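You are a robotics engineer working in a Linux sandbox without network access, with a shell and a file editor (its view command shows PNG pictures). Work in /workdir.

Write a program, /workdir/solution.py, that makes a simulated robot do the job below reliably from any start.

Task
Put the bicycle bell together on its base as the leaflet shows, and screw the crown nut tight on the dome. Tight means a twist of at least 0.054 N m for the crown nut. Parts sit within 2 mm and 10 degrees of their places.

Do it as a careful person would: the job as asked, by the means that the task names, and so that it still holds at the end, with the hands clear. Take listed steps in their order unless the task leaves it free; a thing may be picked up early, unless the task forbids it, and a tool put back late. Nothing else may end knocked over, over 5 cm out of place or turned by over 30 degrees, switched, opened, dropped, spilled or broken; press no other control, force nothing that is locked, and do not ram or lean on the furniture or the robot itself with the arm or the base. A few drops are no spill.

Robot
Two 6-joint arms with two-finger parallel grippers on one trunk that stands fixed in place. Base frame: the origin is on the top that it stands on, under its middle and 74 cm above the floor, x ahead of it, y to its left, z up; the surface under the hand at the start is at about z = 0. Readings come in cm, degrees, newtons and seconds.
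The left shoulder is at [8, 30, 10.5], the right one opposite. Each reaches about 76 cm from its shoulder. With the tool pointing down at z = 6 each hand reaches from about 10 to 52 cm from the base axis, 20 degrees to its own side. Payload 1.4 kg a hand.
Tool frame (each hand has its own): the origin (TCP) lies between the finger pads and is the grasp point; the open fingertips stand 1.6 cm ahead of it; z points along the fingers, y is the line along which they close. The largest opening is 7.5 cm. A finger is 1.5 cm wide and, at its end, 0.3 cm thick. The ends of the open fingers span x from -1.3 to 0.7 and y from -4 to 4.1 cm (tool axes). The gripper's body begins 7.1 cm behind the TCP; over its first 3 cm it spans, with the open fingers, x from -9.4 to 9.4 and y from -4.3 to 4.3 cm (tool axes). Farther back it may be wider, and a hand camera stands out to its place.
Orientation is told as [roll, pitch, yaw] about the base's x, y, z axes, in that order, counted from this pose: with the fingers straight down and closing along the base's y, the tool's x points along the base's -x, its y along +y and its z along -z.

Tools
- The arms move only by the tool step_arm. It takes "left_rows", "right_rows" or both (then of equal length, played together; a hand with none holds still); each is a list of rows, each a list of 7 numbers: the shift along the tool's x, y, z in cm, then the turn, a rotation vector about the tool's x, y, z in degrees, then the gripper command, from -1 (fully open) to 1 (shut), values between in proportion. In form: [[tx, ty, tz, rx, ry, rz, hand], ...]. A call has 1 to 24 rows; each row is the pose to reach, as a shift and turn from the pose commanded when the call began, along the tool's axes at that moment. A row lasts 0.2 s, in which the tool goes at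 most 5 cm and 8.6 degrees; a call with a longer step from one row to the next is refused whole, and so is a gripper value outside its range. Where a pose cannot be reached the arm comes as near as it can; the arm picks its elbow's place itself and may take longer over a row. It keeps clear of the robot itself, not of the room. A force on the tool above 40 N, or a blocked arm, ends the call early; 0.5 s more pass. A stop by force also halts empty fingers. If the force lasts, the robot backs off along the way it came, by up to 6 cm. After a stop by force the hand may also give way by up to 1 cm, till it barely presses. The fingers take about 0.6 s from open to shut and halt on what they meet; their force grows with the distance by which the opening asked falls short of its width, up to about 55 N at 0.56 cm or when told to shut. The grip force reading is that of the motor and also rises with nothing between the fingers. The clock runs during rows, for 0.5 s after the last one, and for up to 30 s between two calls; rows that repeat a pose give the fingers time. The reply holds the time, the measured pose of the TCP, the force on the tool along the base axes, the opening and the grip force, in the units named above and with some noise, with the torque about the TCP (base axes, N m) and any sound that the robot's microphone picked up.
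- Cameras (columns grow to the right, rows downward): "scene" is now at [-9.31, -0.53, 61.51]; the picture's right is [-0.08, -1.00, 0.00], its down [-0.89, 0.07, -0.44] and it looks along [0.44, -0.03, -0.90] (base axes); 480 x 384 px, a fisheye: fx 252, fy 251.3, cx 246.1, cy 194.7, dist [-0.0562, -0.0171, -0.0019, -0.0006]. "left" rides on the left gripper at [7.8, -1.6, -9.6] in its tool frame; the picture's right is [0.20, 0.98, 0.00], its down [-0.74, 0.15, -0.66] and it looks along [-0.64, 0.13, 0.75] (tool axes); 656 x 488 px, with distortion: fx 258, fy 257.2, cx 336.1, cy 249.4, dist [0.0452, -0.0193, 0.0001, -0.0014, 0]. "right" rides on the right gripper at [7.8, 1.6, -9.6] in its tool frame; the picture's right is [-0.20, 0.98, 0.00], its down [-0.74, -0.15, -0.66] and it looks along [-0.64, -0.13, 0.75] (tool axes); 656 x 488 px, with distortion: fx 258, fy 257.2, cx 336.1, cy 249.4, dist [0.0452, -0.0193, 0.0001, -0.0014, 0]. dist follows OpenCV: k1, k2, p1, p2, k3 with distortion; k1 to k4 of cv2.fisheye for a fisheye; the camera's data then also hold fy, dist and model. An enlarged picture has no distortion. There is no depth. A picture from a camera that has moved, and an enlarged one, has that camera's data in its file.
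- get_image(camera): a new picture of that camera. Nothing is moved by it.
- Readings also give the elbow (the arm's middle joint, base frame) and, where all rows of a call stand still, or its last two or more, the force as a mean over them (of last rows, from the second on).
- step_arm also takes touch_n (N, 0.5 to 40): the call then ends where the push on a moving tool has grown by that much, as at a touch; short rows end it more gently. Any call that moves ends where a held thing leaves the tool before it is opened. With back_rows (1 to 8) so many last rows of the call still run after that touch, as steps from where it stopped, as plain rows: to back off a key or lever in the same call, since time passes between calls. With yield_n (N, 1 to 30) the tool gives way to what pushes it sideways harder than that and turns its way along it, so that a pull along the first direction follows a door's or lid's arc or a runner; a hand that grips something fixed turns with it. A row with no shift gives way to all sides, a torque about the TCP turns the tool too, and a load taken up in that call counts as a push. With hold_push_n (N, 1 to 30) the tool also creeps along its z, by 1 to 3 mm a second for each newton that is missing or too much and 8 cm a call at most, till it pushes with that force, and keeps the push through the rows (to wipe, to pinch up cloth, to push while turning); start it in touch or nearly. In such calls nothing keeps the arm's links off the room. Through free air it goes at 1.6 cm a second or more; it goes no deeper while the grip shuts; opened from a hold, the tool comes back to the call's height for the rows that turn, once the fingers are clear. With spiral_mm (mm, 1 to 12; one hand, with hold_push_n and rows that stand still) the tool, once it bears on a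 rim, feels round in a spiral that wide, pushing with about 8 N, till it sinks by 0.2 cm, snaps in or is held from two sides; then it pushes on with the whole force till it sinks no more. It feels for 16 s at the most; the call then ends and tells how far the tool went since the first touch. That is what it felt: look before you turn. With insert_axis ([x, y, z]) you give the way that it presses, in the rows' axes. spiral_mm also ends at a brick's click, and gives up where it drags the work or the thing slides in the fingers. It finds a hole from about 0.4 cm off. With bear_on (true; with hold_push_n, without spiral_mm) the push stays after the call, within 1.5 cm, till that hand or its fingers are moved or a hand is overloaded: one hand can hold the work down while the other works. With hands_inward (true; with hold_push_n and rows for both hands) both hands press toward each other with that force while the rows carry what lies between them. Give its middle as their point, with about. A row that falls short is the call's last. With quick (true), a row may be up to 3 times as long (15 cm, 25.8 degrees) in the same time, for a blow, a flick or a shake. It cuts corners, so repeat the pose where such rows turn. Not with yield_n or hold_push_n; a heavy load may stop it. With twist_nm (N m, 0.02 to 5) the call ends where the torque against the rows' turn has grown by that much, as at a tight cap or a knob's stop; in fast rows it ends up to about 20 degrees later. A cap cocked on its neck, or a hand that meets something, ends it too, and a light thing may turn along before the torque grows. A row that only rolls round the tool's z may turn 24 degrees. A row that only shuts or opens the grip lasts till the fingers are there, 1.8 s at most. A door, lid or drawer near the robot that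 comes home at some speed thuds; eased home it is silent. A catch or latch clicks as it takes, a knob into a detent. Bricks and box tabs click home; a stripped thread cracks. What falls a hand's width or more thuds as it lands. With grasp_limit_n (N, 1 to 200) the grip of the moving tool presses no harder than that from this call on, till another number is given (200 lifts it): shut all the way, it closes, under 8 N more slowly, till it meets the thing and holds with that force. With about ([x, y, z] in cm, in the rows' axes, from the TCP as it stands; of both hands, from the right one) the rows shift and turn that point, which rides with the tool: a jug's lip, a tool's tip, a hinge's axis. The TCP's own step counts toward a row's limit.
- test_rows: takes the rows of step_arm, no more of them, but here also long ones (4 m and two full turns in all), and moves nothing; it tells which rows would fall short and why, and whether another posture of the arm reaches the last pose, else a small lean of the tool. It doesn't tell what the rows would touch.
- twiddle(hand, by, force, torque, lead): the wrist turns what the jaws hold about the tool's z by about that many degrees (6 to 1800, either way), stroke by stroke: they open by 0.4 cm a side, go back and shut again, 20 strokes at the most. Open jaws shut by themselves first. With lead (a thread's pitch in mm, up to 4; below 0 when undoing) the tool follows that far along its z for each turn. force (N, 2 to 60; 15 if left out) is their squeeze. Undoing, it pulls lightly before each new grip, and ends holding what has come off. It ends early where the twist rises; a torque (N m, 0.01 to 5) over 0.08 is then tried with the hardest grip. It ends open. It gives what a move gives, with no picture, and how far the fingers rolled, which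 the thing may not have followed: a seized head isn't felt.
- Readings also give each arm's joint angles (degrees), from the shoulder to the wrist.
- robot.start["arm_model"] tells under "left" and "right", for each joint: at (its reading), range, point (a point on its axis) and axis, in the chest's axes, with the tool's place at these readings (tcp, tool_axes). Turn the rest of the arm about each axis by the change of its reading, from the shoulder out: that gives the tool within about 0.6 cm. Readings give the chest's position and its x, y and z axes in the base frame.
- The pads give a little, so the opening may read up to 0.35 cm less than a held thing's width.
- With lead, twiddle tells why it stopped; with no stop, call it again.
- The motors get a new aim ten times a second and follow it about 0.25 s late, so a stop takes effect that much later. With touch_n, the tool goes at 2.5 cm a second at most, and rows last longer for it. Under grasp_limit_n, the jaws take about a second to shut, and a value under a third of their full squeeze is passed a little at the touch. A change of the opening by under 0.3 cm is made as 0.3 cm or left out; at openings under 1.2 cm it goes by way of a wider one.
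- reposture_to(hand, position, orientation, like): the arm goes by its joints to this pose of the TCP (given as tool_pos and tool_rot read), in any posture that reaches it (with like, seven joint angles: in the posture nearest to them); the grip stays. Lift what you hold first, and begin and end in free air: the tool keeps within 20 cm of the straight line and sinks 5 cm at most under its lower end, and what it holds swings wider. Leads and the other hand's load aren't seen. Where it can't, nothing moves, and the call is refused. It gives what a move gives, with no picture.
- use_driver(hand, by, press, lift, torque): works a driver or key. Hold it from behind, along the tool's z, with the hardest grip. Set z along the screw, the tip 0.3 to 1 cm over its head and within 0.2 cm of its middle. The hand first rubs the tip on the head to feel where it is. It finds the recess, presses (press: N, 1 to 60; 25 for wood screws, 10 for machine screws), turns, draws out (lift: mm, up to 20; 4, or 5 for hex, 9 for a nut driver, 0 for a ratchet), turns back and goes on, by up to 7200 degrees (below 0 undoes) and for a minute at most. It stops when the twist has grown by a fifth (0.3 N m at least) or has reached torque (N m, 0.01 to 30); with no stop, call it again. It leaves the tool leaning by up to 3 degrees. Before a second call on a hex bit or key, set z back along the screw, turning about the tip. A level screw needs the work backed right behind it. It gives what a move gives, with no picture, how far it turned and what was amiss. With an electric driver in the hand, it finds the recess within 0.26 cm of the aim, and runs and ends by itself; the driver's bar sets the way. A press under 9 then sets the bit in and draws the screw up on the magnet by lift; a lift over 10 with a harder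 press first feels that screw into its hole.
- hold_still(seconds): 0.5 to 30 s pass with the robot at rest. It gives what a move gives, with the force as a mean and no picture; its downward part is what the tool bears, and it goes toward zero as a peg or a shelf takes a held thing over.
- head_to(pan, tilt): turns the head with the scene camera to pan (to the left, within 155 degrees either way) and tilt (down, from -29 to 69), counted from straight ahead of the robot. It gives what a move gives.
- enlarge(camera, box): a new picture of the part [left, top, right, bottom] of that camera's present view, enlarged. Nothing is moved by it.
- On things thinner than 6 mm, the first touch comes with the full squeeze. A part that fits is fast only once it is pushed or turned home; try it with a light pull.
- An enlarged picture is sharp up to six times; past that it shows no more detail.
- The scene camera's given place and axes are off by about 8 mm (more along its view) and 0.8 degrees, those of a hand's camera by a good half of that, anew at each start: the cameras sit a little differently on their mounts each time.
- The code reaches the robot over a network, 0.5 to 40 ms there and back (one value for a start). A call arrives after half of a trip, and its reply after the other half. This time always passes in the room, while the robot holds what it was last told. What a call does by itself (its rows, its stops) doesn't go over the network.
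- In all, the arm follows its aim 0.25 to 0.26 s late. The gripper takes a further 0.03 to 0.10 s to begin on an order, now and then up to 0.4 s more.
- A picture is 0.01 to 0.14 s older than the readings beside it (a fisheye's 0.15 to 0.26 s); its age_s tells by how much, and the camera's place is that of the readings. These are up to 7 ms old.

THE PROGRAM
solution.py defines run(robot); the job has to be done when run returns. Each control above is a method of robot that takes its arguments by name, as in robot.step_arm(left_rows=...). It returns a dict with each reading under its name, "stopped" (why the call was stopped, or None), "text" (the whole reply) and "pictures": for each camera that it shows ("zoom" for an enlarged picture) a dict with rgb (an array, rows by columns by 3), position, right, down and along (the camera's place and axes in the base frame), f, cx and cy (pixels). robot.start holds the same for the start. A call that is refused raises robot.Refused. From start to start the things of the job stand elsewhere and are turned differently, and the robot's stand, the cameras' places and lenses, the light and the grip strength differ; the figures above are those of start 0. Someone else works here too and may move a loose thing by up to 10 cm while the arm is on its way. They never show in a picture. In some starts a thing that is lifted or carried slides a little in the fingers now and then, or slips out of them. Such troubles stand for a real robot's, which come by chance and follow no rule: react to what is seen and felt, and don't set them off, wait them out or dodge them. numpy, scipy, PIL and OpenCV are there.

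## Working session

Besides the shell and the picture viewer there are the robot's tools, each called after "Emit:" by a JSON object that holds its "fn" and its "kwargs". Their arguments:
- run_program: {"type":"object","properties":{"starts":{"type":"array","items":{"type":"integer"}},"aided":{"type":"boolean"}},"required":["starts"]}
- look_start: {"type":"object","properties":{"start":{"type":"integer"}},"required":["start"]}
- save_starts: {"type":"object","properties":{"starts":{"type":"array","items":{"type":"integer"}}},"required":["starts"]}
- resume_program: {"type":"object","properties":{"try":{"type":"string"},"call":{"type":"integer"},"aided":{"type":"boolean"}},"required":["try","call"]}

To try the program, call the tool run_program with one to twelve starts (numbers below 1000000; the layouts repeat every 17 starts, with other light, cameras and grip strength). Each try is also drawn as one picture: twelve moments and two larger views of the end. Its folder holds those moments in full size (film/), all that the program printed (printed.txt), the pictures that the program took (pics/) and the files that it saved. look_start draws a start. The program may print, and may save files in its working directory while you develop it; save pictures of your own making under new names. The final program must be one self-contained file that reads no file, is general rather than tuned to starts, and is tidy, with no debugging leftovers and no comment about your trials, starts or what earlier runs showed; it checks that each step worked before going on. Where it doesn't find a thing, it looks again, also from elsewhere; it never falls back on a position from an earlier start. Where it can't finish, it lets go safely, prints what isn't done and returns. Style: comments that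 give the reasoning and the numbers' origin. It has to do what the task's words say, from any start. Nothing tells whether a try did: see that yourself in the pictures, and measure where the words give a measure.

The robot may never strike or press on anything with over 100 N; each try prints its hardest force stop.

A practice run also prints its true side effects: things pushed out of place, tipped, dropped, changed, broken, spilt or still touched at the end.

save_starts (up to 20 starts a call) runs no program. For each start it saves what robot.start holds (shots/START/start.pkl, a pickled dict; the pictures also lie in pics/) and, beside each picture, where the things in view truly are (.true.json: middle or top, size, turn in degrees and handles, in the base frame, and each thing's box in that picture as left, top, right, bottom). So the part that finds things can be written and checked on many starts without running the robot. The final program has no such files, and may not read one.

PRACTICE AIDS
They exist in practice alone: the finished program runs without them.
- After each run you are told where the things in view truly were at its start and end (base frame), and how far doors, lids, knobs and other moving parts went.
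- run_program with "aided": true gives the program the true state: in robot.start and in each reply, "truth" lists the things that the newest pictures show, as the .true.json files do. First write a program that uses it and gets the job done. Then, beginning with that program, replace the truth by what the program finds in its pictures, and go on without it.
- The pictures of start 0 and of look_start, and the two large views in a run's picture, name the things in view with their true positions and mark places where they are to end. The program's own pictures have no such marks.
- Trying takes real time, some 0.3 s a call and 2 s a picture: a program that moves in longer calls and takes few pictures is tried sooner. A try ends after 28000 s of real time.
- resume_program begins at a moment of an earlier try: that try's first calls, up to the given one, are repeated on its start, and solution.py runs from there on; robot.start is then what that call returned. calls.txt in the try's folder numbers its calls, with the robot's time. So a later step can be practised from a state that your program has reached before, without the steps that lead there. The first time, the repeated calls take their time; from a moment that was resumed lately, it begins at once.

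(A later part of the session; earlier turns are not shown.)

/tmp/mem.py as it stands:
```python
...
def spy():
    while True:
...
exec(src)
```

```bash
cd /workdir && ls && wc -l src/*.py && sed -n 1,60p src/10_geom.py && cat dev/build.sh
```

```text
__pycache__
dev
fk
fk_0.txt
fk_10.txt
fk_11.txt
fk_13.txt
fk_14.txt
fk_16.txt
fk_4.txt
fk_8.txt
mont.py
pics
runs
shots
solution.py
src
start0
v.png
   229 src/10_geom.py
   130 src/20_shapes.py
    97 src/25_parts.py
   289 src/30_vision.py
   183 src/35_find.py
   283 src/40_arm.py
   140 src/50_room.py
   235 src/55_plan.py
   564 src/58_place.py
   540 src/60_job.py
  2690 total
from functools import partial
from itertools import islice, product

import cv2
import numpy as np
from scipy.ndimage import maximum_filter
from scipy.spatial import ConvexHull, cKDTree
from scipy.spatial.transform import Rotation

# ----------------------------------------------------------------------------------------------
# Poses. Lengths are in cm and angles in degrees; a pose is a 4 x 4 matrix.
# ----------------------------------------------------------------------------------------------

X, Y, UP = np.eye(3)
FINGERS_DOWN = np.diag([-1.0, 1.0, -1.0])  # the tool's axes at roll = pitch = yaw = 0
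inv = np.linalg.inv
norm = np.linalg.norm


def unit(v):
    return v / np.maximum(norm(v, axis=-1, keepdims=True), 1e-12)


def rotmat(vector):
    return cv2.Rodrigues(np.radians(np.array(vector, float)))[0]


def rotvec(matrix):
    return Rotation.from_matrix(matrix[:3, :3]).as_rotvec(degrees=True)


def pose(place=(0, 0, 0), turn=(0, 0, 0)):
    """A pose from a place and either a rotation vector or a rotation matrix."""
    T = np.eye(4)
    T[:3, :3] = turn if np.ndim(turn) == 2 else rotmat(turn)
    T[:3, 3] = place
    return T


def level(x, y, z, yaw=0.0):
    return pose((x, y, z), (0, 0, yaw))


def apply(T, points):
    return np.asarray(points, float) @ T[:3, :3].T + T[:3, 3]


def shifted(T, shift):
    return pose(shift) @ T


def turned(T, pivot, turn):
    """The pose turned about a point; both the point and the turn are in its own axes."""
    return T @ pose(pivot, turn) @ pose(-np.asarray(pivot))


def swung(T, pivot, turn):
    """The same, with the point and the turn in the room's axes."""
    return pose(pivot, turn) @ pose(-np.asarray(pivot)) @ T

#!/bin/bash
# dev/build.sh extra... : solution.py = src + extras
cd /workdir; cat src/*.py > solution.py; for f in "$@"; do echo >> solution.py; cat dev/$f.py >> solution.py; done; python3 -m py_compile solution.py && wc -l solution.py
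```

```bash
cd /workdir && diff -r dev/src_032 src
```

```text
diff -r dev/src_032/30_vision.py src/30_vision.py
59c59
<         grid = pixels.reshape(len(pixels), -1, 2).astype(np.float32)
---
>         grid = pixels.reshape(len(pixels), -1, 2).astype(np.float32, copy=False)
240,242c240,247
<         return np.zeros(shifts.shape[:-1]), 0
<     middle = apply(T, solid.middle())
<     moves = (picture.pixels(middle + shifts) - picture.pixels(middle)) / shrink
---
>         return np.zeros(shifts.shape[:-1], np.float32), 0
>     # The shifts are many, so they are kept in single precision and worked on in place.
>     middle = apply(inv(picture.camera) @ T, solid.middle())
>     seen = shifts @ np.float32(picture.camera[:3, :3])
>     seen += np.float32(middle)
>     moves = seen[..., :2] / np.maximum(seen[..., 2:], 1e-3)
>     moves -= np.float32(middle[:2] / middle[2])
>     moves *= np.float32(picture.f / shrink)
259,262c264,268
<     step = (shrinks / scales).min()
<     marks = [np.linspace(-1, 1, 2 * int(norm(span) / step) + 3) for span in spans]
<     shares = np.stack(np.meshgrid(*marks, indexing="ij"), -1)
<     shifts = shares @ np.array(spans, float)
---
>     # The shifts lie a pixel apart, as far as half a million of them allow.
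>     steps = np.minimum(2 * (norm(spans, axis=1) / (shrinks / scales).min()).astype(int) + 3, int(5e5 ** (1 / len(spans))))
>     marks = np.ix_(*(np.linspace(-1, 1, count, dtype=np.float32) for count in steps))
>     shifts = sum(mark[..., None] * span for mark, span in zip(marks, np.float32(spans)))
>     nearness = 1 - 0.1 * sum(mark ** 2 for mark in marks)
265,267c271,274
<         score = np.average(scores, 0, np.sqrt(counts) + 1e-6) * (1 - 0.1 * (shares ** 2).sum(-1))
<         peaks = score >= maximum_filter(score, 5)
<         starts += [(score[peaks][k], shifted(T, shifts[peaks][k])) for k in np.argsort(-score[peaks])[:tries]]
---
>         score = np.average(scores, 0, np.sqrt(counts, dtype=np.float32) + 1e-6) * nearness
>         peaks = np.flatnonzero(score >= maximum_filter(score, 5))
>         peaks = peaks[np.argsort(-score.flat[peaks])[:tries]]
>         starts += [(score.flat[k], shifted(T, shifts.reshape(-1, 3)[k])) for k in peaks]
diff -r dev/src_032/40_arm.py src/40_arm.py
142,147d141
<     @property
<     def roll_left(self):
<         """The degrees that the wrist can still roll on about the tool's z."""
<         sense = np.sign(self.chain.axes[-1] @ self.chain.tool[:3, 2])
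<         return (sense * (self.chain.limits[-1] - self.angles[-1])).max()
< 
diff -r dev/src_032/58_place.py src/58_place.py
252a253,256
>             if fit.support < 0.7:
>                 # Turning the nut makes the base creep round on the board by a few degrees.
>                 fit = fit.unless(refine([picture], self.landmark(False), fit.T, (0.3, 0.3, 0.2, 0.4, 0.4, 2), screens,
>                                         reaches=(20, 12, 6, 3)))
481a486,492
>     def revisit(self, part):
>         """Brings both hands to look at a part where it was last seen, at the base. Gives the nearer hand and the fit."""
>         T = self.places[part]
>         arm = self.look_at(part, apply(T, part.middle), max(part.size / 2, 1.5))
>         self.stand_by(self.other(arm), apply(T, part.dots[::9]), arm.tool, part)
>         return arm, self.watch(arm, part, T, 0.35, 8.0)
> 
482a494,500
>         # In the cup, other parts may hide too much of it for a search from scratch.
>         if part in self.places and self.in_cup(self.places[part][:3, 3]):
>             with suppress(NoWay):
>                 fit = self.revisit(part)[1]
>                 if fit.support > 0.68 and fit.count > 150:
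>                     self.claim(part, fit.T)
>                     return fit.T
diff -r dev/src_032/60_job.py src/60_job.py
330,331c330,336
<         for earlier in parts:
<             check = self.watch(arm, earlier, self.places[earlier], 0.15, 5.0, pictures)
---
>         for part in parts:
>             T = self.places[part]
>             fit = self.watch(arm, part, T, 0.15, 5.0, pictures)
>             if not self.seated(part, fit.T):
>                 # The height of a half-hidden part is ill told, so a fit off its seat has to be clearly the better one.
>                 fit = refine(pictures, part.solid, T, (0.03, 0.03, 0.01, 0.3, 0.3, 1), self.screens(T[:3, 3], part),
>                              reaches=(5, 3), count=250).unless(fit)
333,338c338,343
<             if check.count > 150 and check.support > 0.65:
<                 self.set_place(earlier, check.T)
<                 note("EARLIER", earlier.name, offset(earlier.like(self.seat_of(earlier), check.T), check.T), check.support)
<             if check.count > 150 and check.support < 0.35 or not self.seated(earlier, self.places[earlier]):
<                 note("UNSEATED", earlier.name)
<                 self.fitted.remove(earlier)
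---
>             if fit.count > 150 and fit.support > 0.65:
>                 self.set_place(part, fit.T)
>                 note("EARLIER", part.name, offset(part.like(self.seat_of(part), fit.T), fit.T), fit.support)
>             if fit.count > 150 and fit.support < 0.35 or not self.seated(part, self.places[part]):
>                 note("UNSEATED", part.name)
>                 self.fitted.remove(part)
342,345c347,348
<         last, cup = self.fitted[-1], apply(self.bell, 0.5 * UP)
<         arm = self.look_at(last, cup, 2.5)
<         self.stand_by(self.other(arm), cup + at_height(circle(2.0, n=12), 0), arm.tool, last)
<         self.recheck(arm, list(self.fitted), self.both_sights(arm, last, self.places[last]))
---
>         arm, fit = self.revisit(self.fitted[-1])
>         self.recheck(arm, list(self.fitted), fit.pictures)
358c361,362
<         """Centres the open fingers, at the roll that they have, on the nut, which stands that far above its seat."""
---
>         """Centres the open fingers on the nut, which stands that far above its seat."""
>         arm, nut = hold.arm, hold.part
360c364,368
<         hold.start = hold.part.like(shifted(self.seat_of(hold.part), height * UP), hold.place)
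---
>         start = nut.like(shifted(self.seat_of(nut), height * UP), hold.place)
>         # All joints take part in a roll. The hand rolls back until they have 3 degrees to spare over the next 50.
>         starts = start @ np.array([level(0, 0, 0, yaw) for yaw in range(-50, 91, 5)])
>         leeway = np.minimum(arm.leeway(arm.angles_for(shifted(starts @ inv(hold.held), 0.3 * UP))), 3.0)
>         hold.start = starts[max(range(10, len(starts)), key=lambda k: leeway[k - 10:k + 1].min())]
366a375,379
>         # Unless it rests on the thread from the first stroke on, it may fall off when the fingers open.
>         for _ in range(3):
>             if height > nut.drop:
>                 arm.nudge((nut.drop - 0.08 - height) * UP, pace=0.3)
>                 height = -self.check_hold()[0, 2]
385a399,418
>     def wrench(self, hold, wanted):
>         """Takes the nut anew with the full squeeze and turns it on, by 39 degrees at the most, until the wrist feels
>         that twist. Gives the twist that it felt last."""
>         arm = hold.arm
>         self.reach_for_nut(hold, 0.0)
>         # The wrist's own friction is felt with the fingers still open.
>         arm.glide(arm.aim @ pose(turn=6 * UP))
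>         friction = self.twist(arm)
>         arm.grasp(FULL_FORCE)
>         if not hold.firm:
>             raise Trouble("the fingers missed the nut")
>         for _ in range(13):
>             arm.glide(arm.aim @ pose(turn=3 * UP), pace=1.0)
>             twist = self.twist(arm) - friction
>             note("twist", wanted, twist, friction, arm.angles[5], arm.width)
>             if twist >= wanted:
>                 break
>         arm.open_to(hold.width + TAKE_PLAY)
>         return twist
> 
387c420
<         """Turns the nut on with the full squeeze until the wrist feels clearly more than the 0.054 N m that are asked for.
---
>         """Turns the nut on until two grips running feel clearly more than the 0.054 N m that are asked for.
389,390c422,423
<         A nut that bears stops within a degree. The fingers then slip over its knurls, so that the twist swells
<         every 22 degrees, to 0.1 N m and more. The wrist's own friction wavers by 0.02 N m, so two steps count.
---
>         Its last 150 degrees may go stiffly, at up to 0.08 N m. Then it stops within a degree, and the fingers
>         slip over its knurls at 0.1 N m and more. Once the stiff stretch must be past, a weaker grip will do.
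392,410c425,430
<         arm = hold.arm
<         for wanted in (0.09, 0.08, 0.07, 0.07):
<             self.reach_for_nut(hold, 0.0)
<             # The wrist needs room to roll on. Its own friction is felt with the fingers still open.
<             arm.glide(arm.aim @ pose(turn=-max(6.0, 60 - arm.roll_left) * UP))
<             self.reach_for_nut(hold, 0.0)
<             arm.glide(arm.aim @ pose(turn=6 * UP))
<             friction = self.twist(arm)
<             arm.grasp(FULL_FORCE)
<             if not hold.firm:
<                 raise Trouble("the fingers missed the nut")
<             twists = [0.0]
<             while len(twists) < 14 and np.mean(twists[-2:]) < wanted:
<                 arm.glide(arm.aim @ pose(turn=3 * UP), pace=1.0)
<                 twists.append(self.twist(arm) - friction)
<                 note("twist", wanted, twists[-1], friction, arm.angles[5], arm.width)
<             arm.open_to(hold.width + TAKE_PLAY)
<             if np.mean(twists[-2:]) >= wanted:
<                 return np.mean(twists[-2:])
---
>         tight = False
>         for wanted in (0.1,) * 6 + (0.09, 0.085, 0.08, 0.075, 0.07, 0.07):
>             twist = self.wrench(hold, wanted)
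>             if tight and twist >= wanted:
>                 return twist
>             tight = twist >= wanted
```

```bash
cd /workdir && sed -i '1i from contextlib import suppress' src/10_geom.py && head -5 src/10_geom.py && cat /tmp/mem.py && cat src/60_job.py
```

```text
from contextlib import suppress
from functools import partial
from itertools import islice, product

import cv2
import resource,sys,threading,time,traceback
src=open('/workdir/dev/fake.py').read()
main=threading.main_thread().ident; peak=[0]; seen={}
def spy():
    while True:
        time.sleep(.003); r=rss(); fr=sys._current_frames()[main]; st=[f.name for f in traceback.extract_stack(fr) if '/src/' in f.filename]
        if 'render' in [f.name for f in traceback.extract_stack(fr)]: continue
        key=tuple(st[-3:])
        if r>peak[0]+12: peak[0]=r; print('PEAK',round(r),st[-6:],flush=True)
threading.Thread(target=spy,daemon=True).start()
sys.argv=['fake.py','14',"{'seed':1}"]; __name__='__main__'
exec(src)


# ----------------------------------------------------------------------------------------------
# The job.
# ----------------------------------------------------------------------------------------------

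class Job(Workplace):
    def __init__(self, robot):
        super().__init__(robot)
        self.hold = None  # the part that is in a hand
        self.tried = {part: [] for part in self.parts}  # the ways in which each part has been gone for
        self.stirred = False  # whether a loose part has been in the cup since the fitted ones were last seen
        self.twist_felt = None  # on the nut, once it is tight
        self.mishaps = (Trouble, robot.Refused)

    def seat_of(self, part):
        """Where the part belongs, given how those before it lie."""
        lever, spring, gear, link, rotor, ring, other_ring, dome, nut = self.parts
        if part is spring:
            hook = apply(inv(self.bell) @ self.places[lever], np.r_[LEVER_HOOK, 0])[:2]
            return self.bell @ level(*(hook + SPRING_PIN) / 2, 0.255, bearing(SPRING_PIN - hook))
        if part in (ring, other_ring):
            yaw = 90 + wrap(yaw_of(inv(self.bell) @ self.places[rotor]) - 90, 180)
            return self.bell @ level(0, 0, ROTOR_DECK, yaw) @ level(RING_PIN if part is ring else -RING_PIN, 0, 0)
        return self.bell @ {lever: level(*LEVER_PIN, 0), gear: level(*GEAR_PIN, 0),
                            link: level(*(LEVER_PIN + GEAR_PIN) / 2, 0.6, bearing(GEAR_PIN - LEVER_PIN)),
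                            rotor: level(0, 0, 0, 90), dome: level(0, 0, DOME_SEAT), nut: level(0, 0, NUT_SEAT)}[part]

    def misses(self, part, T):
        """From each of the part's holes to where it belongs."""
        return apply(part.like(self.seat_of(part), T), part.holes) - apply(T, part.holes)

    def seated(self, part, T):
        """The task allows 2 mm and 10 degrees; a little is kept in hand for the errors of measuring."""
        seat = part.like(self.seat_of(part), T)
        return norm(apply(T, part.dots) - apply(seat, part.dots), axis=1).max() < 0.17 and norm(offset(seat, T)[3:]) < 7

    def engaged(self, part, T):
        """Whether the pins are in the part's holes."""
        miss = self.misses(part, T)
        return norm(miss[:, :2], axis=1).max() < 0.15 and -miss[:, 2].min() < part.rise - 0.07 and tilt_of(T) < 12 + part.roll

    # ---- taking and leaving

    def examine(self, arm, part, T, radius):
        """The part's pose, within `radius` of T, as the hand that is about to take it sees it."""
        middle = apply(T, part.middle)
        if self.in_cup(middle):
            fit = self.watch(arm, part, T, min(radius, 0.3))
        else:
            self.orient(arm)
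            picture, screens = arm.look(middle, 0.6 * part.size + radius), self.screens(middle, part)

            def fitted(turns, give):
                guesses = [swung(T, middle, turn) for turn in turns]
                return search([picture], part.solid, guesses, flat(radius), (radius, radius, 0.3, give, give, 3), screens)[0]

            leans = norm(lean_of(part, T)) > 3
            fit = fitted(np.outer((0, -4, 4) if radius > 1 else (0,), UP), 2.0 if leans else 0.1)
            if leans or fit.support < 0.7:
                other = fitted(at_height(np.r_[circle(6, n=6), circle(12, n=6)], 0), 5.0)
                fit = other if other.support > fit.support + 0.03 else fit
            note("part", part.name, fit, T, [picture], part.solid, screens)
            # What the part rests on tells its distance to about 1 mm; its size in a clear picture tells it better.
            slide = (self.room.grounded(part, fit.T, picture.camera[:3, 3]) - fit.T)[:3, 3]
            note("   slide", slide)
            fit.T = shifted(fit.T, slide * np.interp(fit.support, (0.6, 0.75), (0.5, 0.2)) * (norm(slide) < 0.5))
        if fit.support < 0.5:
            raise Trouble(f"the {part.name} isn't where it was seen")
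        return part.like(fit.T, T)

    def reach_for(self, hold, height, above=0.0):
        """Brings the open fingers around the part, from that height, looking after each step.

        With `above`, the fingertips are lined up so far over their place, and then feel for the floor.
        """
        arm, part = hold.arm, hold.part
        for step in range(7):
            goal, tolerance = shifted(hold.tool, (height + above) * UP), 0.04 + 0.1 * height
            arm.settle(goal, TIP * UP, tolerance)
            blocked = arm.pressing and (apply(arm.tool, TIP * UP) - apply(goal, TIP * UP))[2] > tolerance
            arm.ease()
            hold.found_at(self.examine(arm, part, hold.start, 0.6))
            self.set_place(part, hold.start)
            miss = apply(hold.tool, TIP * UP) + above * UP - apply(arm.tool, TIP * UP)
            note("   miss", miss, blocked, above)
            if blocked and miss[2] < -0.25:
                break
            if height == 0 and norm(miss * (1, 1, not (blocked or above))) < 0.09 + 0.02 * step:
                if above:
                    arm.nudge((min(miss[2], 0) - 0.55) * UP, pace=0.3)
                    note("   touch", apply(arm.tool, TIP * UP) - apply(hold.tool, TIP * UP), arm.reading[:3, 3] - arm.aim[:3, 3], arm.force)
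                    arm.ease()
                return
            if norm(miss[:2]) < 0.2:
                height = 0.0
        raise Trouble(f"the fingers don't get around the {part.name}")

    def way_in(self, picks):
        """The best hold with which the part goes straight from where it lies to its seat, or None."""
        part = picks.part
        # The nut has to be held along its axis, to be turned by the wrist.
        usable = part.grips[:, 2, 2] < -0.999 if part is self.parts[-1] else True
        return picks.for_goal(shifted(self.seat_of(part), part.drop * UP), part.rise - part.drop + 0.3, usable)

    def choose(self, part, T):
        """The best hold for the part. Only where there is no other may the fingers come close to things, or brush them."""
        for play, slack in ((TAKE_PLAY, 0.0), (0.4, 0.0), (0.16, 0.04), (0.16, 0.25)):
            picks = Picks(self.room, self.arms, part, T, play, slack)
            for way in self.tried[part]:
                picks.shun(*way)
            hold = self.way_in(picks) or picks.for_turning()
            if hold:
                note("PLAN", part.name, hold, slack)
                return hold
        raise Stuck(f"no hand can take the {part.name} as it lies")

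    def approach(self, part, T):
        """Brings a hand to 3 cm above its hold on the part, and gives that hold."""
        middle = apply(T, part.middle)
        here = [norm(tool[:3, 3] - middle) < 1.5 + part.size / 2 and not shunned for _, tool, shunned in self.tried[part]]
        if sum(here) >= 4 and not self.in_cup(middle):
            raise Stuck(f"four tries haven't got the {part.name} away from where it lies")
        for _ in range(4):
            hold = self.choose(part, T)
            arm = hold.arm
            try:
                self.park(self.other(arm))
                arm.open_to(hold.width + hold.play)
                self.travel(arm, within_reach(arm, shifted(hold.tool, 3 * UP)))
                reached = not arm.shortfall([arm.aim_for(hold.tool)])
            except NoWay:
                reached = False
            self.tried[part].append((arm, hold.tool, not reached))
            if reached:
                return hold
        raise Stuck(f"no hand gets to the {part.name}")

    def drag(self, part, T):
        """Draws a part out of a tight spot. The fingertips, pressed on it with some 6 N, grip better than the table does."""
        for arm, tool, shift in islice(drags(self.room, self.arms, part, T), 3):
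            try:
                self.park(self.other(arm))
                arm.grasp(CARRY_FORCE)
                self.travel(arm, within_reach(arm, shifted(tool, 2 * UP)))
            except NoWay:
                continue
            note("DRAG", part.name, arm.side, tool[:3, 3], shift)
            for height in (1.2, 0.4):
                self.orient(arm)
                arm.settle(shifted(tool, height * UP), TIP * UP, 0.05)
            arm.nudge(-0.9 * UP, pace=0.3)
            arm.nudge(shift, pace=0.4)
            self.set_place(part, shifted(T, shift))
            self.withdraw(arm)
            arm.open_to(RELEASE_PLAY)
            return
        raise Trouble(f"the {part.name} can't be drawn clear")

    def take(self, hold):
        arm, part = hold.arm, hold.part
        if self.in_cup(hold.start[:3, 3]):
            self.stand_by(self.other(arm), apply(hold.start, part.dots[::9]), hold.tool, part)
        to_floor = self.room.headroom(hold.tool[None], hold.width + hold.play)[0] < 0.1
        hold.found_at(self.examine(arm, part, hold.start, 1.5))
        self.reach_for(hold, 1.0, 0.15 * to_floor)
        planned, hold.held = hold.held, inv(arm.tool) @ hold.start
        # The fingers bring the part to their middle as they shut.
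        hold.held[1, 3] += (apply(planned, part.middle) - apply(hold.held, part.middle))[1] + hold.aside
        arm.grasp(CARRY_FORCE)
        note("grasped", arm.width, hold.width, offset(planned, inv(arm.tool) @ hold.start))
        if not hold.firm:
            raise Trouble(f"the fingers missed the {part.name}")
        self.hold = hold

    def withdraw(self, arm):
        """Lifts the hand straight up: by 1.5 cm, and near the base until what it holds is above the post."""
        low = apply(arm.tool, TIP * UP)
        if self.hold and self.hold.arm is arm:
            low[2] = min(low[2], apply(self.hold.place, self.hold.part.dots)[:, 2].min())
        rise = max(1.5, self.bell[2, 3] + POST_TOP + 0.6 - low[2] if self.in_cup(low) else 0.0)
        arm.play(arm.path([within_reach(arm, shifted(arm.tool, h * UP)) for h in np.linspace(0, rise, 4)[1:]], pace=0.8))

    def let_go(self):
        hold, self.hold = self.hold, None
        self.set_place(hold.part, hold.place)
        hold.arm.open_to(hold.width + RELEASE_PLAY)
        self.withdraw(hold.arm)

    def lay_down(self):
        """Lays the held part on a free spot, if possible so that it can go in from there; else back where it was."""
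        hold = self.hold
        arm, part = hold.arm, hold.part
        self.park(self.other(arm))
        tools = put_downs(self.room, hold)

        def handy(tool):
            T = tool @ hold.held
            return tilt_of(T) < 26 and self.way_in(Picks(self.room, self.arms, part, swung(T, T[:3, 3], lean_of(part, T))))

        for tool in (*islice(filter(handy, tools[:12]), 2), *tools[:12:3], shifted(hold.tool, 0.1 * UP)):
            try:
                self.travel(arm, within_reach(arm, shifted(tool, 1.5 * UP)), hold)
            except NoWay:
                continue
            note("lay down", part.name, tool[:3, 3], tilt_of(tool @ hold.held))
            arm.settle(tool, TIP * UP, 0.1, pace=0.5)
            if norm((tool - hold.tool)[:3, 3]) > 2:
                self.tried[part].clear()
            self.let_go()
            return
        raise Trouble(f"there is no place to lay the {part.name} down")

    # ---- putting a part in

    def check_hold(self, first=False):
        """Measures anew how the part sits in the fingers; tells how far its holes are from where they belong."""
        hold = self.hold
        arm, part = hold.arm, hold.part
        if not hold.firm:
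            raise Trouble(f"the {part.name} has slipped")
        fit = self.watch(arm, part, hold.place, *((0.4, 3.0) if first else (0.2, 0.0)))
        if first or fit.support < 0.62:
            # It may have slid in the fingers.
            fit = fit.unless(self.watch(arm, part, hold.place, 1.0, 28.0, fit.pictures))
        if first and fit.support < 0.62:
            # Or it has rolled over as the fingers shut.
            fit = fit.unless(self.watch(arm, part, hold.place, 0.6, 120.0, fit.pictures))
        if fit.support < 0.42:
            raise Trouble(f"the {part.name} isn't in the fingers as it was")
        note("   at", self.misses(part, fit.T).mean(0), tilt_of(fit.T), "in hand", offset(hold.place, fit.T), "lag", arm.reading[:3, 3] - arm.aim[:3, 3], arm.force, arm.width)
        hold.held = inv(arm.tool) @ fit.T
        return self.misses(part, fit.T)

    def best_seat(self):
        """The pose at its seat that suits the part as it is now held, and how far above that it is let go; or None."""
        hold = self.hold
        arm, part = hold.arm, hold.part
        seat = part.like(self.seat_of(part), hold.place)
        yaws = range(-45, 46, 15) if part.round and not self.engaged(part, hold.place) else [0]
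        rolls = np.unique(np.linspace(-part.roll, part.roll, 5))
        seats = np.array([seat @ pose(turn=(roll, 0, yaw)) for roll, yaw in product(rolls, yaws)])
        costs = np.array([0.05 * norm(offset(hold.place, T)[3:]) + 0.08 * tilt_of(T) for T in seats])
        # Let go with the pins 0.2 cm into its holes, it still slides home.
        drops = np.arange(part.drop, max(part.rise - 0.2, part.drop + 0.01), 0.12)
        for slack in (0.03, 0.15):
            merits = np.array([rate_tools(self.room, arm, part, shifted(seats, drop * UP) @ inv(hold.held),
                                          np.full(len(seats), hold.width), RELEASE_PLAY, part.rise - drop + 0.3,
                                          MOST_LEAN + 10, slack) - costs - 1.5 * drop for drop in drops])
            if merits.max() > -np.inf:
                i, k = np.unravel_index(merits.argmax(), merits.shape)
                note("best seat", slack, drops[i], offset(seat, seats[k])[3:], norm(offset(hold.place, seats[k])[3:]))
                return seats[k], drops[i]
        return None

    def line_up(self, seat, miss):
        """Brings the part's holes to just above the pins; it comes down only while it is on course."""
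        hold = self.hold
        arm, part = hold.arm, hold.part
        ready = part.rise + 0.12 + 0.006 * tilt_of(seat)
        for step in range(10):
            height, aside = -miss[:, 2].mean(), norm(miss[:, :2], axis=1).max()
            if height < ready + 0.2 and aside < 0.04 + 0.006 * step and angle_between(hold.place[:3, 2], seat[:3, 2]) < 2:
                break
            height = max(ready, height - (1.8 if aside < 0.3 else 0.0))
            tool = shifted(seat, height * UP) @ inv(hold.held)
            arm.settle(tool, apply(hold.held, part.holes.mean(0)), 0.025 + 0.1 * (height - ready))
            miss = self.check_hold()
        return miss

    def lower(self, seat, miss, height):
        """Lowers the part to that height above its seat, rubbing it round if it sticks. Tells how far off it ends."""
        hold = self.hold
        for radius in (0, 0, 0.1, 0.17):
            turn = rotvec(hold.part.like(seat, hold.place) @ inv(hold.place))
            hold.arm.nudge(miss.mean(0) + height * UP, turn * (norm(turn) > 1.2), apply(hold.place, hold.part.holes.mean(0)), pace=0.3)
            if radius:
                aim = hold.arm.aim
                hold.arm.play([shifted(aim, np.r_[step, 0]) for step in circle(radius, n=9, span=(0, 360))] + [aim] * 2)
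            miss = self.check_hold()
            if -miss[:, 2].min() < height + 0.1:
                break
        return miss

    def insert(self):
        """Brings the held part onto its pins, and down them as far as the fingers have room."""
        hold = self.hold
        arm, part = hold.arm, hold.part
        if not self.engaged(part, hold.place):
            self.withdraw(arm)
            over = shifted(hold.goal, (self.bell[2, 3] + POST_TOP + 0.6 - hold.goal[2, 3]) * UP)
            self.travel(arm, within_reach(arm, over @ inv(hold.held)), hold)
            targets = apply(shifted(hold.goal, part.rise * UP), part.dots[::9])
            self.stand_by(self.other(arm), targets, hold.goal @ inv(hold.held), part)
        miss = self.check_hold(first=True)
        for _ in range(4):
            if self.engaged(part, hold.place):
                break
            seat, drop = self.best_seat() or (None, None)
            if seat is None:
                raise Trouble(f"the {part.name} can't go in as it is held")
            miss = self.lower(seat, self.line_up(seat, miss), max(drop, part.rise - 0.3))
        if not self.engaged(part, hold.place):
            raise Trouble(f"the {part.name} doesn't go on")
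        seat, drop = self.best_seat() or (None, None)
        while seat is not None and part is not self.parts[-1]:
            height = max(drop, -miss[:, 2].mean() - 0.6)
            miss = self.lower(seat, miss, min(height, -miss[:, 2].mean()))
            if height == drop or -miss[:, 2].min() > height + 0.1:
                break

    def confirm(self, arm, part):
        """Checks that the part sits as it should, and that those before it still do."""
        seat = part.like(self.seat_of(part), self.places[part])
        fit = self.watch(arm, part, seat, 0.35, 4.0)
        if fit.support < 0.6:
            fit = fit.unless(self.watch(arm, part, seat, 1.0, 21.0, fit.pictures))
        self.set_place(part, fit.T)
        note("FINAL", part.name, offset(seat, fit.T), fit.support)
        if fit.support < 0.45 or not self.seated(part, fit.T):
            raise Trouble(f"the {part.name} doesn't sit in its place")
        self.fitted.append(part)
        self.stirred = False
        # The dome hides the others.
        if part not in self.parts[-2:]:
            self.recheck(arm, self.fitted[:-1], fit.pictures)

    def recheck(self, arm, parts, pictures):
        """Strikes those of the parts off the list that the pictures no longer show in their places."""
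        for part in parts:
            T = self.places[part]
            fit = self.watch(arm, part, T, 0.15, 5.0, pictures)
            if not self.seated(part, fit.T):
                # The height of a half-hidden part is ill told, so a fit off its seat has to be clearly the better one.
                fit = refine(pictures, part.solid, T, (0.03, 0.03, 0.01, 0.3, 0.3, 1), self.screens(T[:3, 3], part),
                             reaches=(5, 3), count=250).unless(fit)
            # Too little may show to tell. Where enough does, a part in its place has 0.65 and more of its edges borne out.
            if fit.count > 150 and fit.support > 0.65:
                self.set_place(part, fit.T)
                note("EARLIER", part.name, offset(part.like(self.seat_of(part), fit.T), fit.T), fit.support)
            if fit.count > 150 and fit.support < 0.35 or not self.seated(part, self.places[part]):
                note("UNSEATED", part.name)
                self.fitted.remove(part)

    def look_over(self):
        """Checks the fitted parts, which a loose one may have knocked or drawn off their pins."""
        arm, fit = self.revisit(self.fitted[-1])
        self.recheck(arm, list(self.fitted), fit.pictures)

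    # ---- the nut

    def twist(self, arm):
        """The torque against a turn that tightens, as a mean of five readings."""
        twists = []
        for _ in range(5):
            arm.read(self.robot.hold_still(seconds=0.5))
            twists.append(arm.twist)
        return np.mean(twists)

    def reach_for_nut(self, hold, height):
        """Centres the open fingers on the nut, which stands that far above its seat."""
        arm, nut = hold.arm, hold.part
        hold.held = pose((0.06, 0, TIP + 0.25), FINGERS_DOWN)
        start = nut.like(shifted(self.seat_of(nut), height * UP), hold.place)
        # All joints take part in a roll. The hand rolls back until they have 3 degrees to spare over the next 50.
        starts = start @ np.array([level(0, 0, 0, yaw) for yaw in range(-50, 91, 5)])
        leeway = np.minimum(arm.leeway(arm.angles_for(shifted(starts @ inv(hold.held), 0.3 * UP))), 3.0)
        hold.start = starts[max(range(10, len(starts)), key=lambda k: leeway[k - 10:k + 1].min())]
        self.reach_for(hold, 0.0)

    def run_down(self, hold):
        """Spins the nut down its thread of 0.7 mm pitch, two turns at a time, until it bears on the dome."""
        arm, nut = hold.arm, hold.part
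        height, idle = -self.misses(nut, hold.place)[0, 2], 0
        # Unless it rests on the thread from the first stroke on, it may fall off when the fingers open.
        for _ in range(3):
            if height > nut.drop:
                arm.nudge((nut.drop - 0.08 - height) * UP, pace=0.3)
                height = -self.check_hold()[0, 2]
        while idle < 3:
            reply = self.robot.twiddle(hand=arm.side, by=720, force=25, torque=0.08, lead=0.7)
            self.hold = None  # From the first stroke on it sits on the post.
            arm.read(reply)
            # The hand may creep up between the strokes, until the fingers shut above the nut.
            arm.aim, bears = arm.reading, reply["stopped"] and arm.width > 1
            arm.open_to(hold.width + TAKE_PLAY)
            fit = self.watch(arm, nut, shifted(self.seat_of(nut), max(height - 0.1, 0) * UP), 0.3, 4.0)
            before, height = height, -self.misses(nut, fit.T)[0, 2]
            note("twiddled", reply["text"][reply["text"].find("fingers rolled"):].replace("\n", "; "), "height", height, arm.angles[5], arm.width)
            if fit.support < 0.5 or not self.engaged(nut, fit.T):
                raise Trouble("the nut doesn't take the thread")
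            if height < 0.06 and bears:
                return
            idle = idle + 1 if height > before - 0.03 else 0
            self.reach_for_nut(hold, height)
        if height > 0.1:
            raise Trouble("the nut doesn't go further down")

    def wrench(self, hold, wanted):
        """Takes the nut anew with the full squeeze and turns it on, by 39 degrees at the most, until the wrist feels
        that twist. Gives the twist that it felt last."""
        arm = hold.arm
        self.reach_for_nut(hold, 0.0)
        # The wrist's own friction is felt with the fingers still open.
        arm.glide(arm.aim @ pose(turn=6 * UP))
        friction = self.twist(arm)
        arm.grasp(FULL_FORCE)
        if not hold.firm:
            raise Trouble("the fingers missed the nut")
        for _ in range(13):
            arm.glide(arm.aim @ pose(turn=3 * UP), pace=1.0)
            twist = self.twist(arm) - friction
            note("twist", wanted, twist, friction, arm.angles[5], arm.width)
            if twist >= wanted:
                break
        arm.open_to(hold.width + TAKE_PLAY)
        return twist

    def tighten(self, hold):
        """Turns the nut on until two grips running feel clearly more than the 0.054 N m that are asked for.

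        Its last 150 degrees may go stiffly, at up to 0.08 N m. Then it stops within a degree, and the fingers
        slip over its knurls at 0.1 N m and more. Once the stiff stretch must be past, a weaker grip will do.
        """
        tight = False
        for wanted in (0.1,) * 6 + (0.09, 0.085, 0.08, 0.075, 0.07, 0.07):
            twist = self.wrench(hold, wanted)
            if tight and twist >= wanted:
                return twist
            tight = twist >= wanted
        raise Trouble("the nut doesn't come tight")

    # ---- all of it

    def fit(self, part):
        """One attempt to bring the part to its seat, or at least to where it can go in from."""
        self.review()
        T = self.locate(part)
        if self.in_cup(T[:3, 3]):
            self.stirred = True
        elif self.stirred and self.fitted and part is not self.parts[-1]:
            self.stirred = False
            self.look_over()
            return
        if self.seated(part, T) and (part is not self.parts[-1] or self.twist_felt):
            self.fitted.append(part)
            return
        try:
            hold = self.approach(part, T)
        except Stuck as trouble:
            self.tried[part].clear()
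            if self.engaged(part, T):
                raise
            print(f"As {trouble}, it is drawn aside.")
            self.drag(part, T)
            return
        self.take(hold)
        if hold.goal is None:
            self.withdraw(hold.arm)
            self.lay_down()
            return
        self.insert()
        if part is self.parts[-1]:
            self.run_down(hold)
            self.twist_felt = self.tighten(hold)
            print(f"The crown nut is tight: the wrist felt {self.twist_felt:.2f} N m.")
            self.withdraw(hold.arm)
        else:
            self.let_go()
        self.confirm(hold.arm, part)

    def recover(self):
        """Frees the hands after a mishap: a part that is still held is laid down, and the hands rise."""
        hold = self.hold
        if hold:
            # If the part has slipped out, the fingers now shut on nothing.
            hold.arm.grasp(CARRY_FORCE)
            hold.width = hold.arm.width + 0.1
            if hold.width < 0.2:
                self.hold, self.falls[hold.part] = None, apply(hold.place, hold.part.middle)
                self.stirred |= self.in_cup(self.falls[hold.part])
                self.forget(hold.part)
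            elif self.engaged(hold.part, hold.place):
                self.let_go()
            else:
                self.withdraw(hold.arm)
                self.lay_down()
        for arm in self.arms:
            if arm.opening == 0:
                arm.open_to(arm.width + RELEASE_PLAY)
            if arm.tool[2, 3] < self.bell[2, 3] + POST_TOP + 2.5:
                self.withdraw(arm)

    def persist(self, step):
        """Tries a step up to three times; tells whether it worked."""
        for _ in range(3):
            try:
                step()
                return True
            except self.mishaps as trouble:
                print(f"Then: {trouble}.")
        return False

    def assemble(self):
        patience = dict.fromkeys(self.parts, 10.0)
        while len(self.fitted) < len(self.parts):
            part = next(part for part in self.parts if part not in self.fitted)
            if patience[part] <= 0:
                raise Trouble(f"the {part.name} can't be put in")
            try:
                patience[part] -= 0.5
                self.fit(part)
            except self.mishaps as trouble:
                print(f"At the {part.name}: {trouble}.")
                note("TROUBLE", part.name, trouble)
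                # A search of the whole table is made twice at the most.
                patience[part] -= 4.5 if isinstance(trouble, Lost) else 0.5
                if not self.persist(self.recover) and self.hold:
                    raise Trouble(f"the {part.name} can't be laid down") from None

    def finish(self):
        """Leaves the hands empty and clear of the bell, as far as they get."""
        self.persist(self.recover)
        for arm in self.arms:
            self.persist(partial(self.park, arm))


def run(robot):
    job = Job(robot)
    try:
        job.survey()
        job.assemble()
        print("The bell is put together.")
    except job.mishaps as trouble:
        missing = ", ".join(part.name for part in job.parts if part not in job.fitted)
        print(f"Not done, as {trouble}. Not in place: {missing}.")
    finally:
        # Until the leaflet has been found, the hands haven't moved.
        if job.leaflet is not None:
            job.finish()
```

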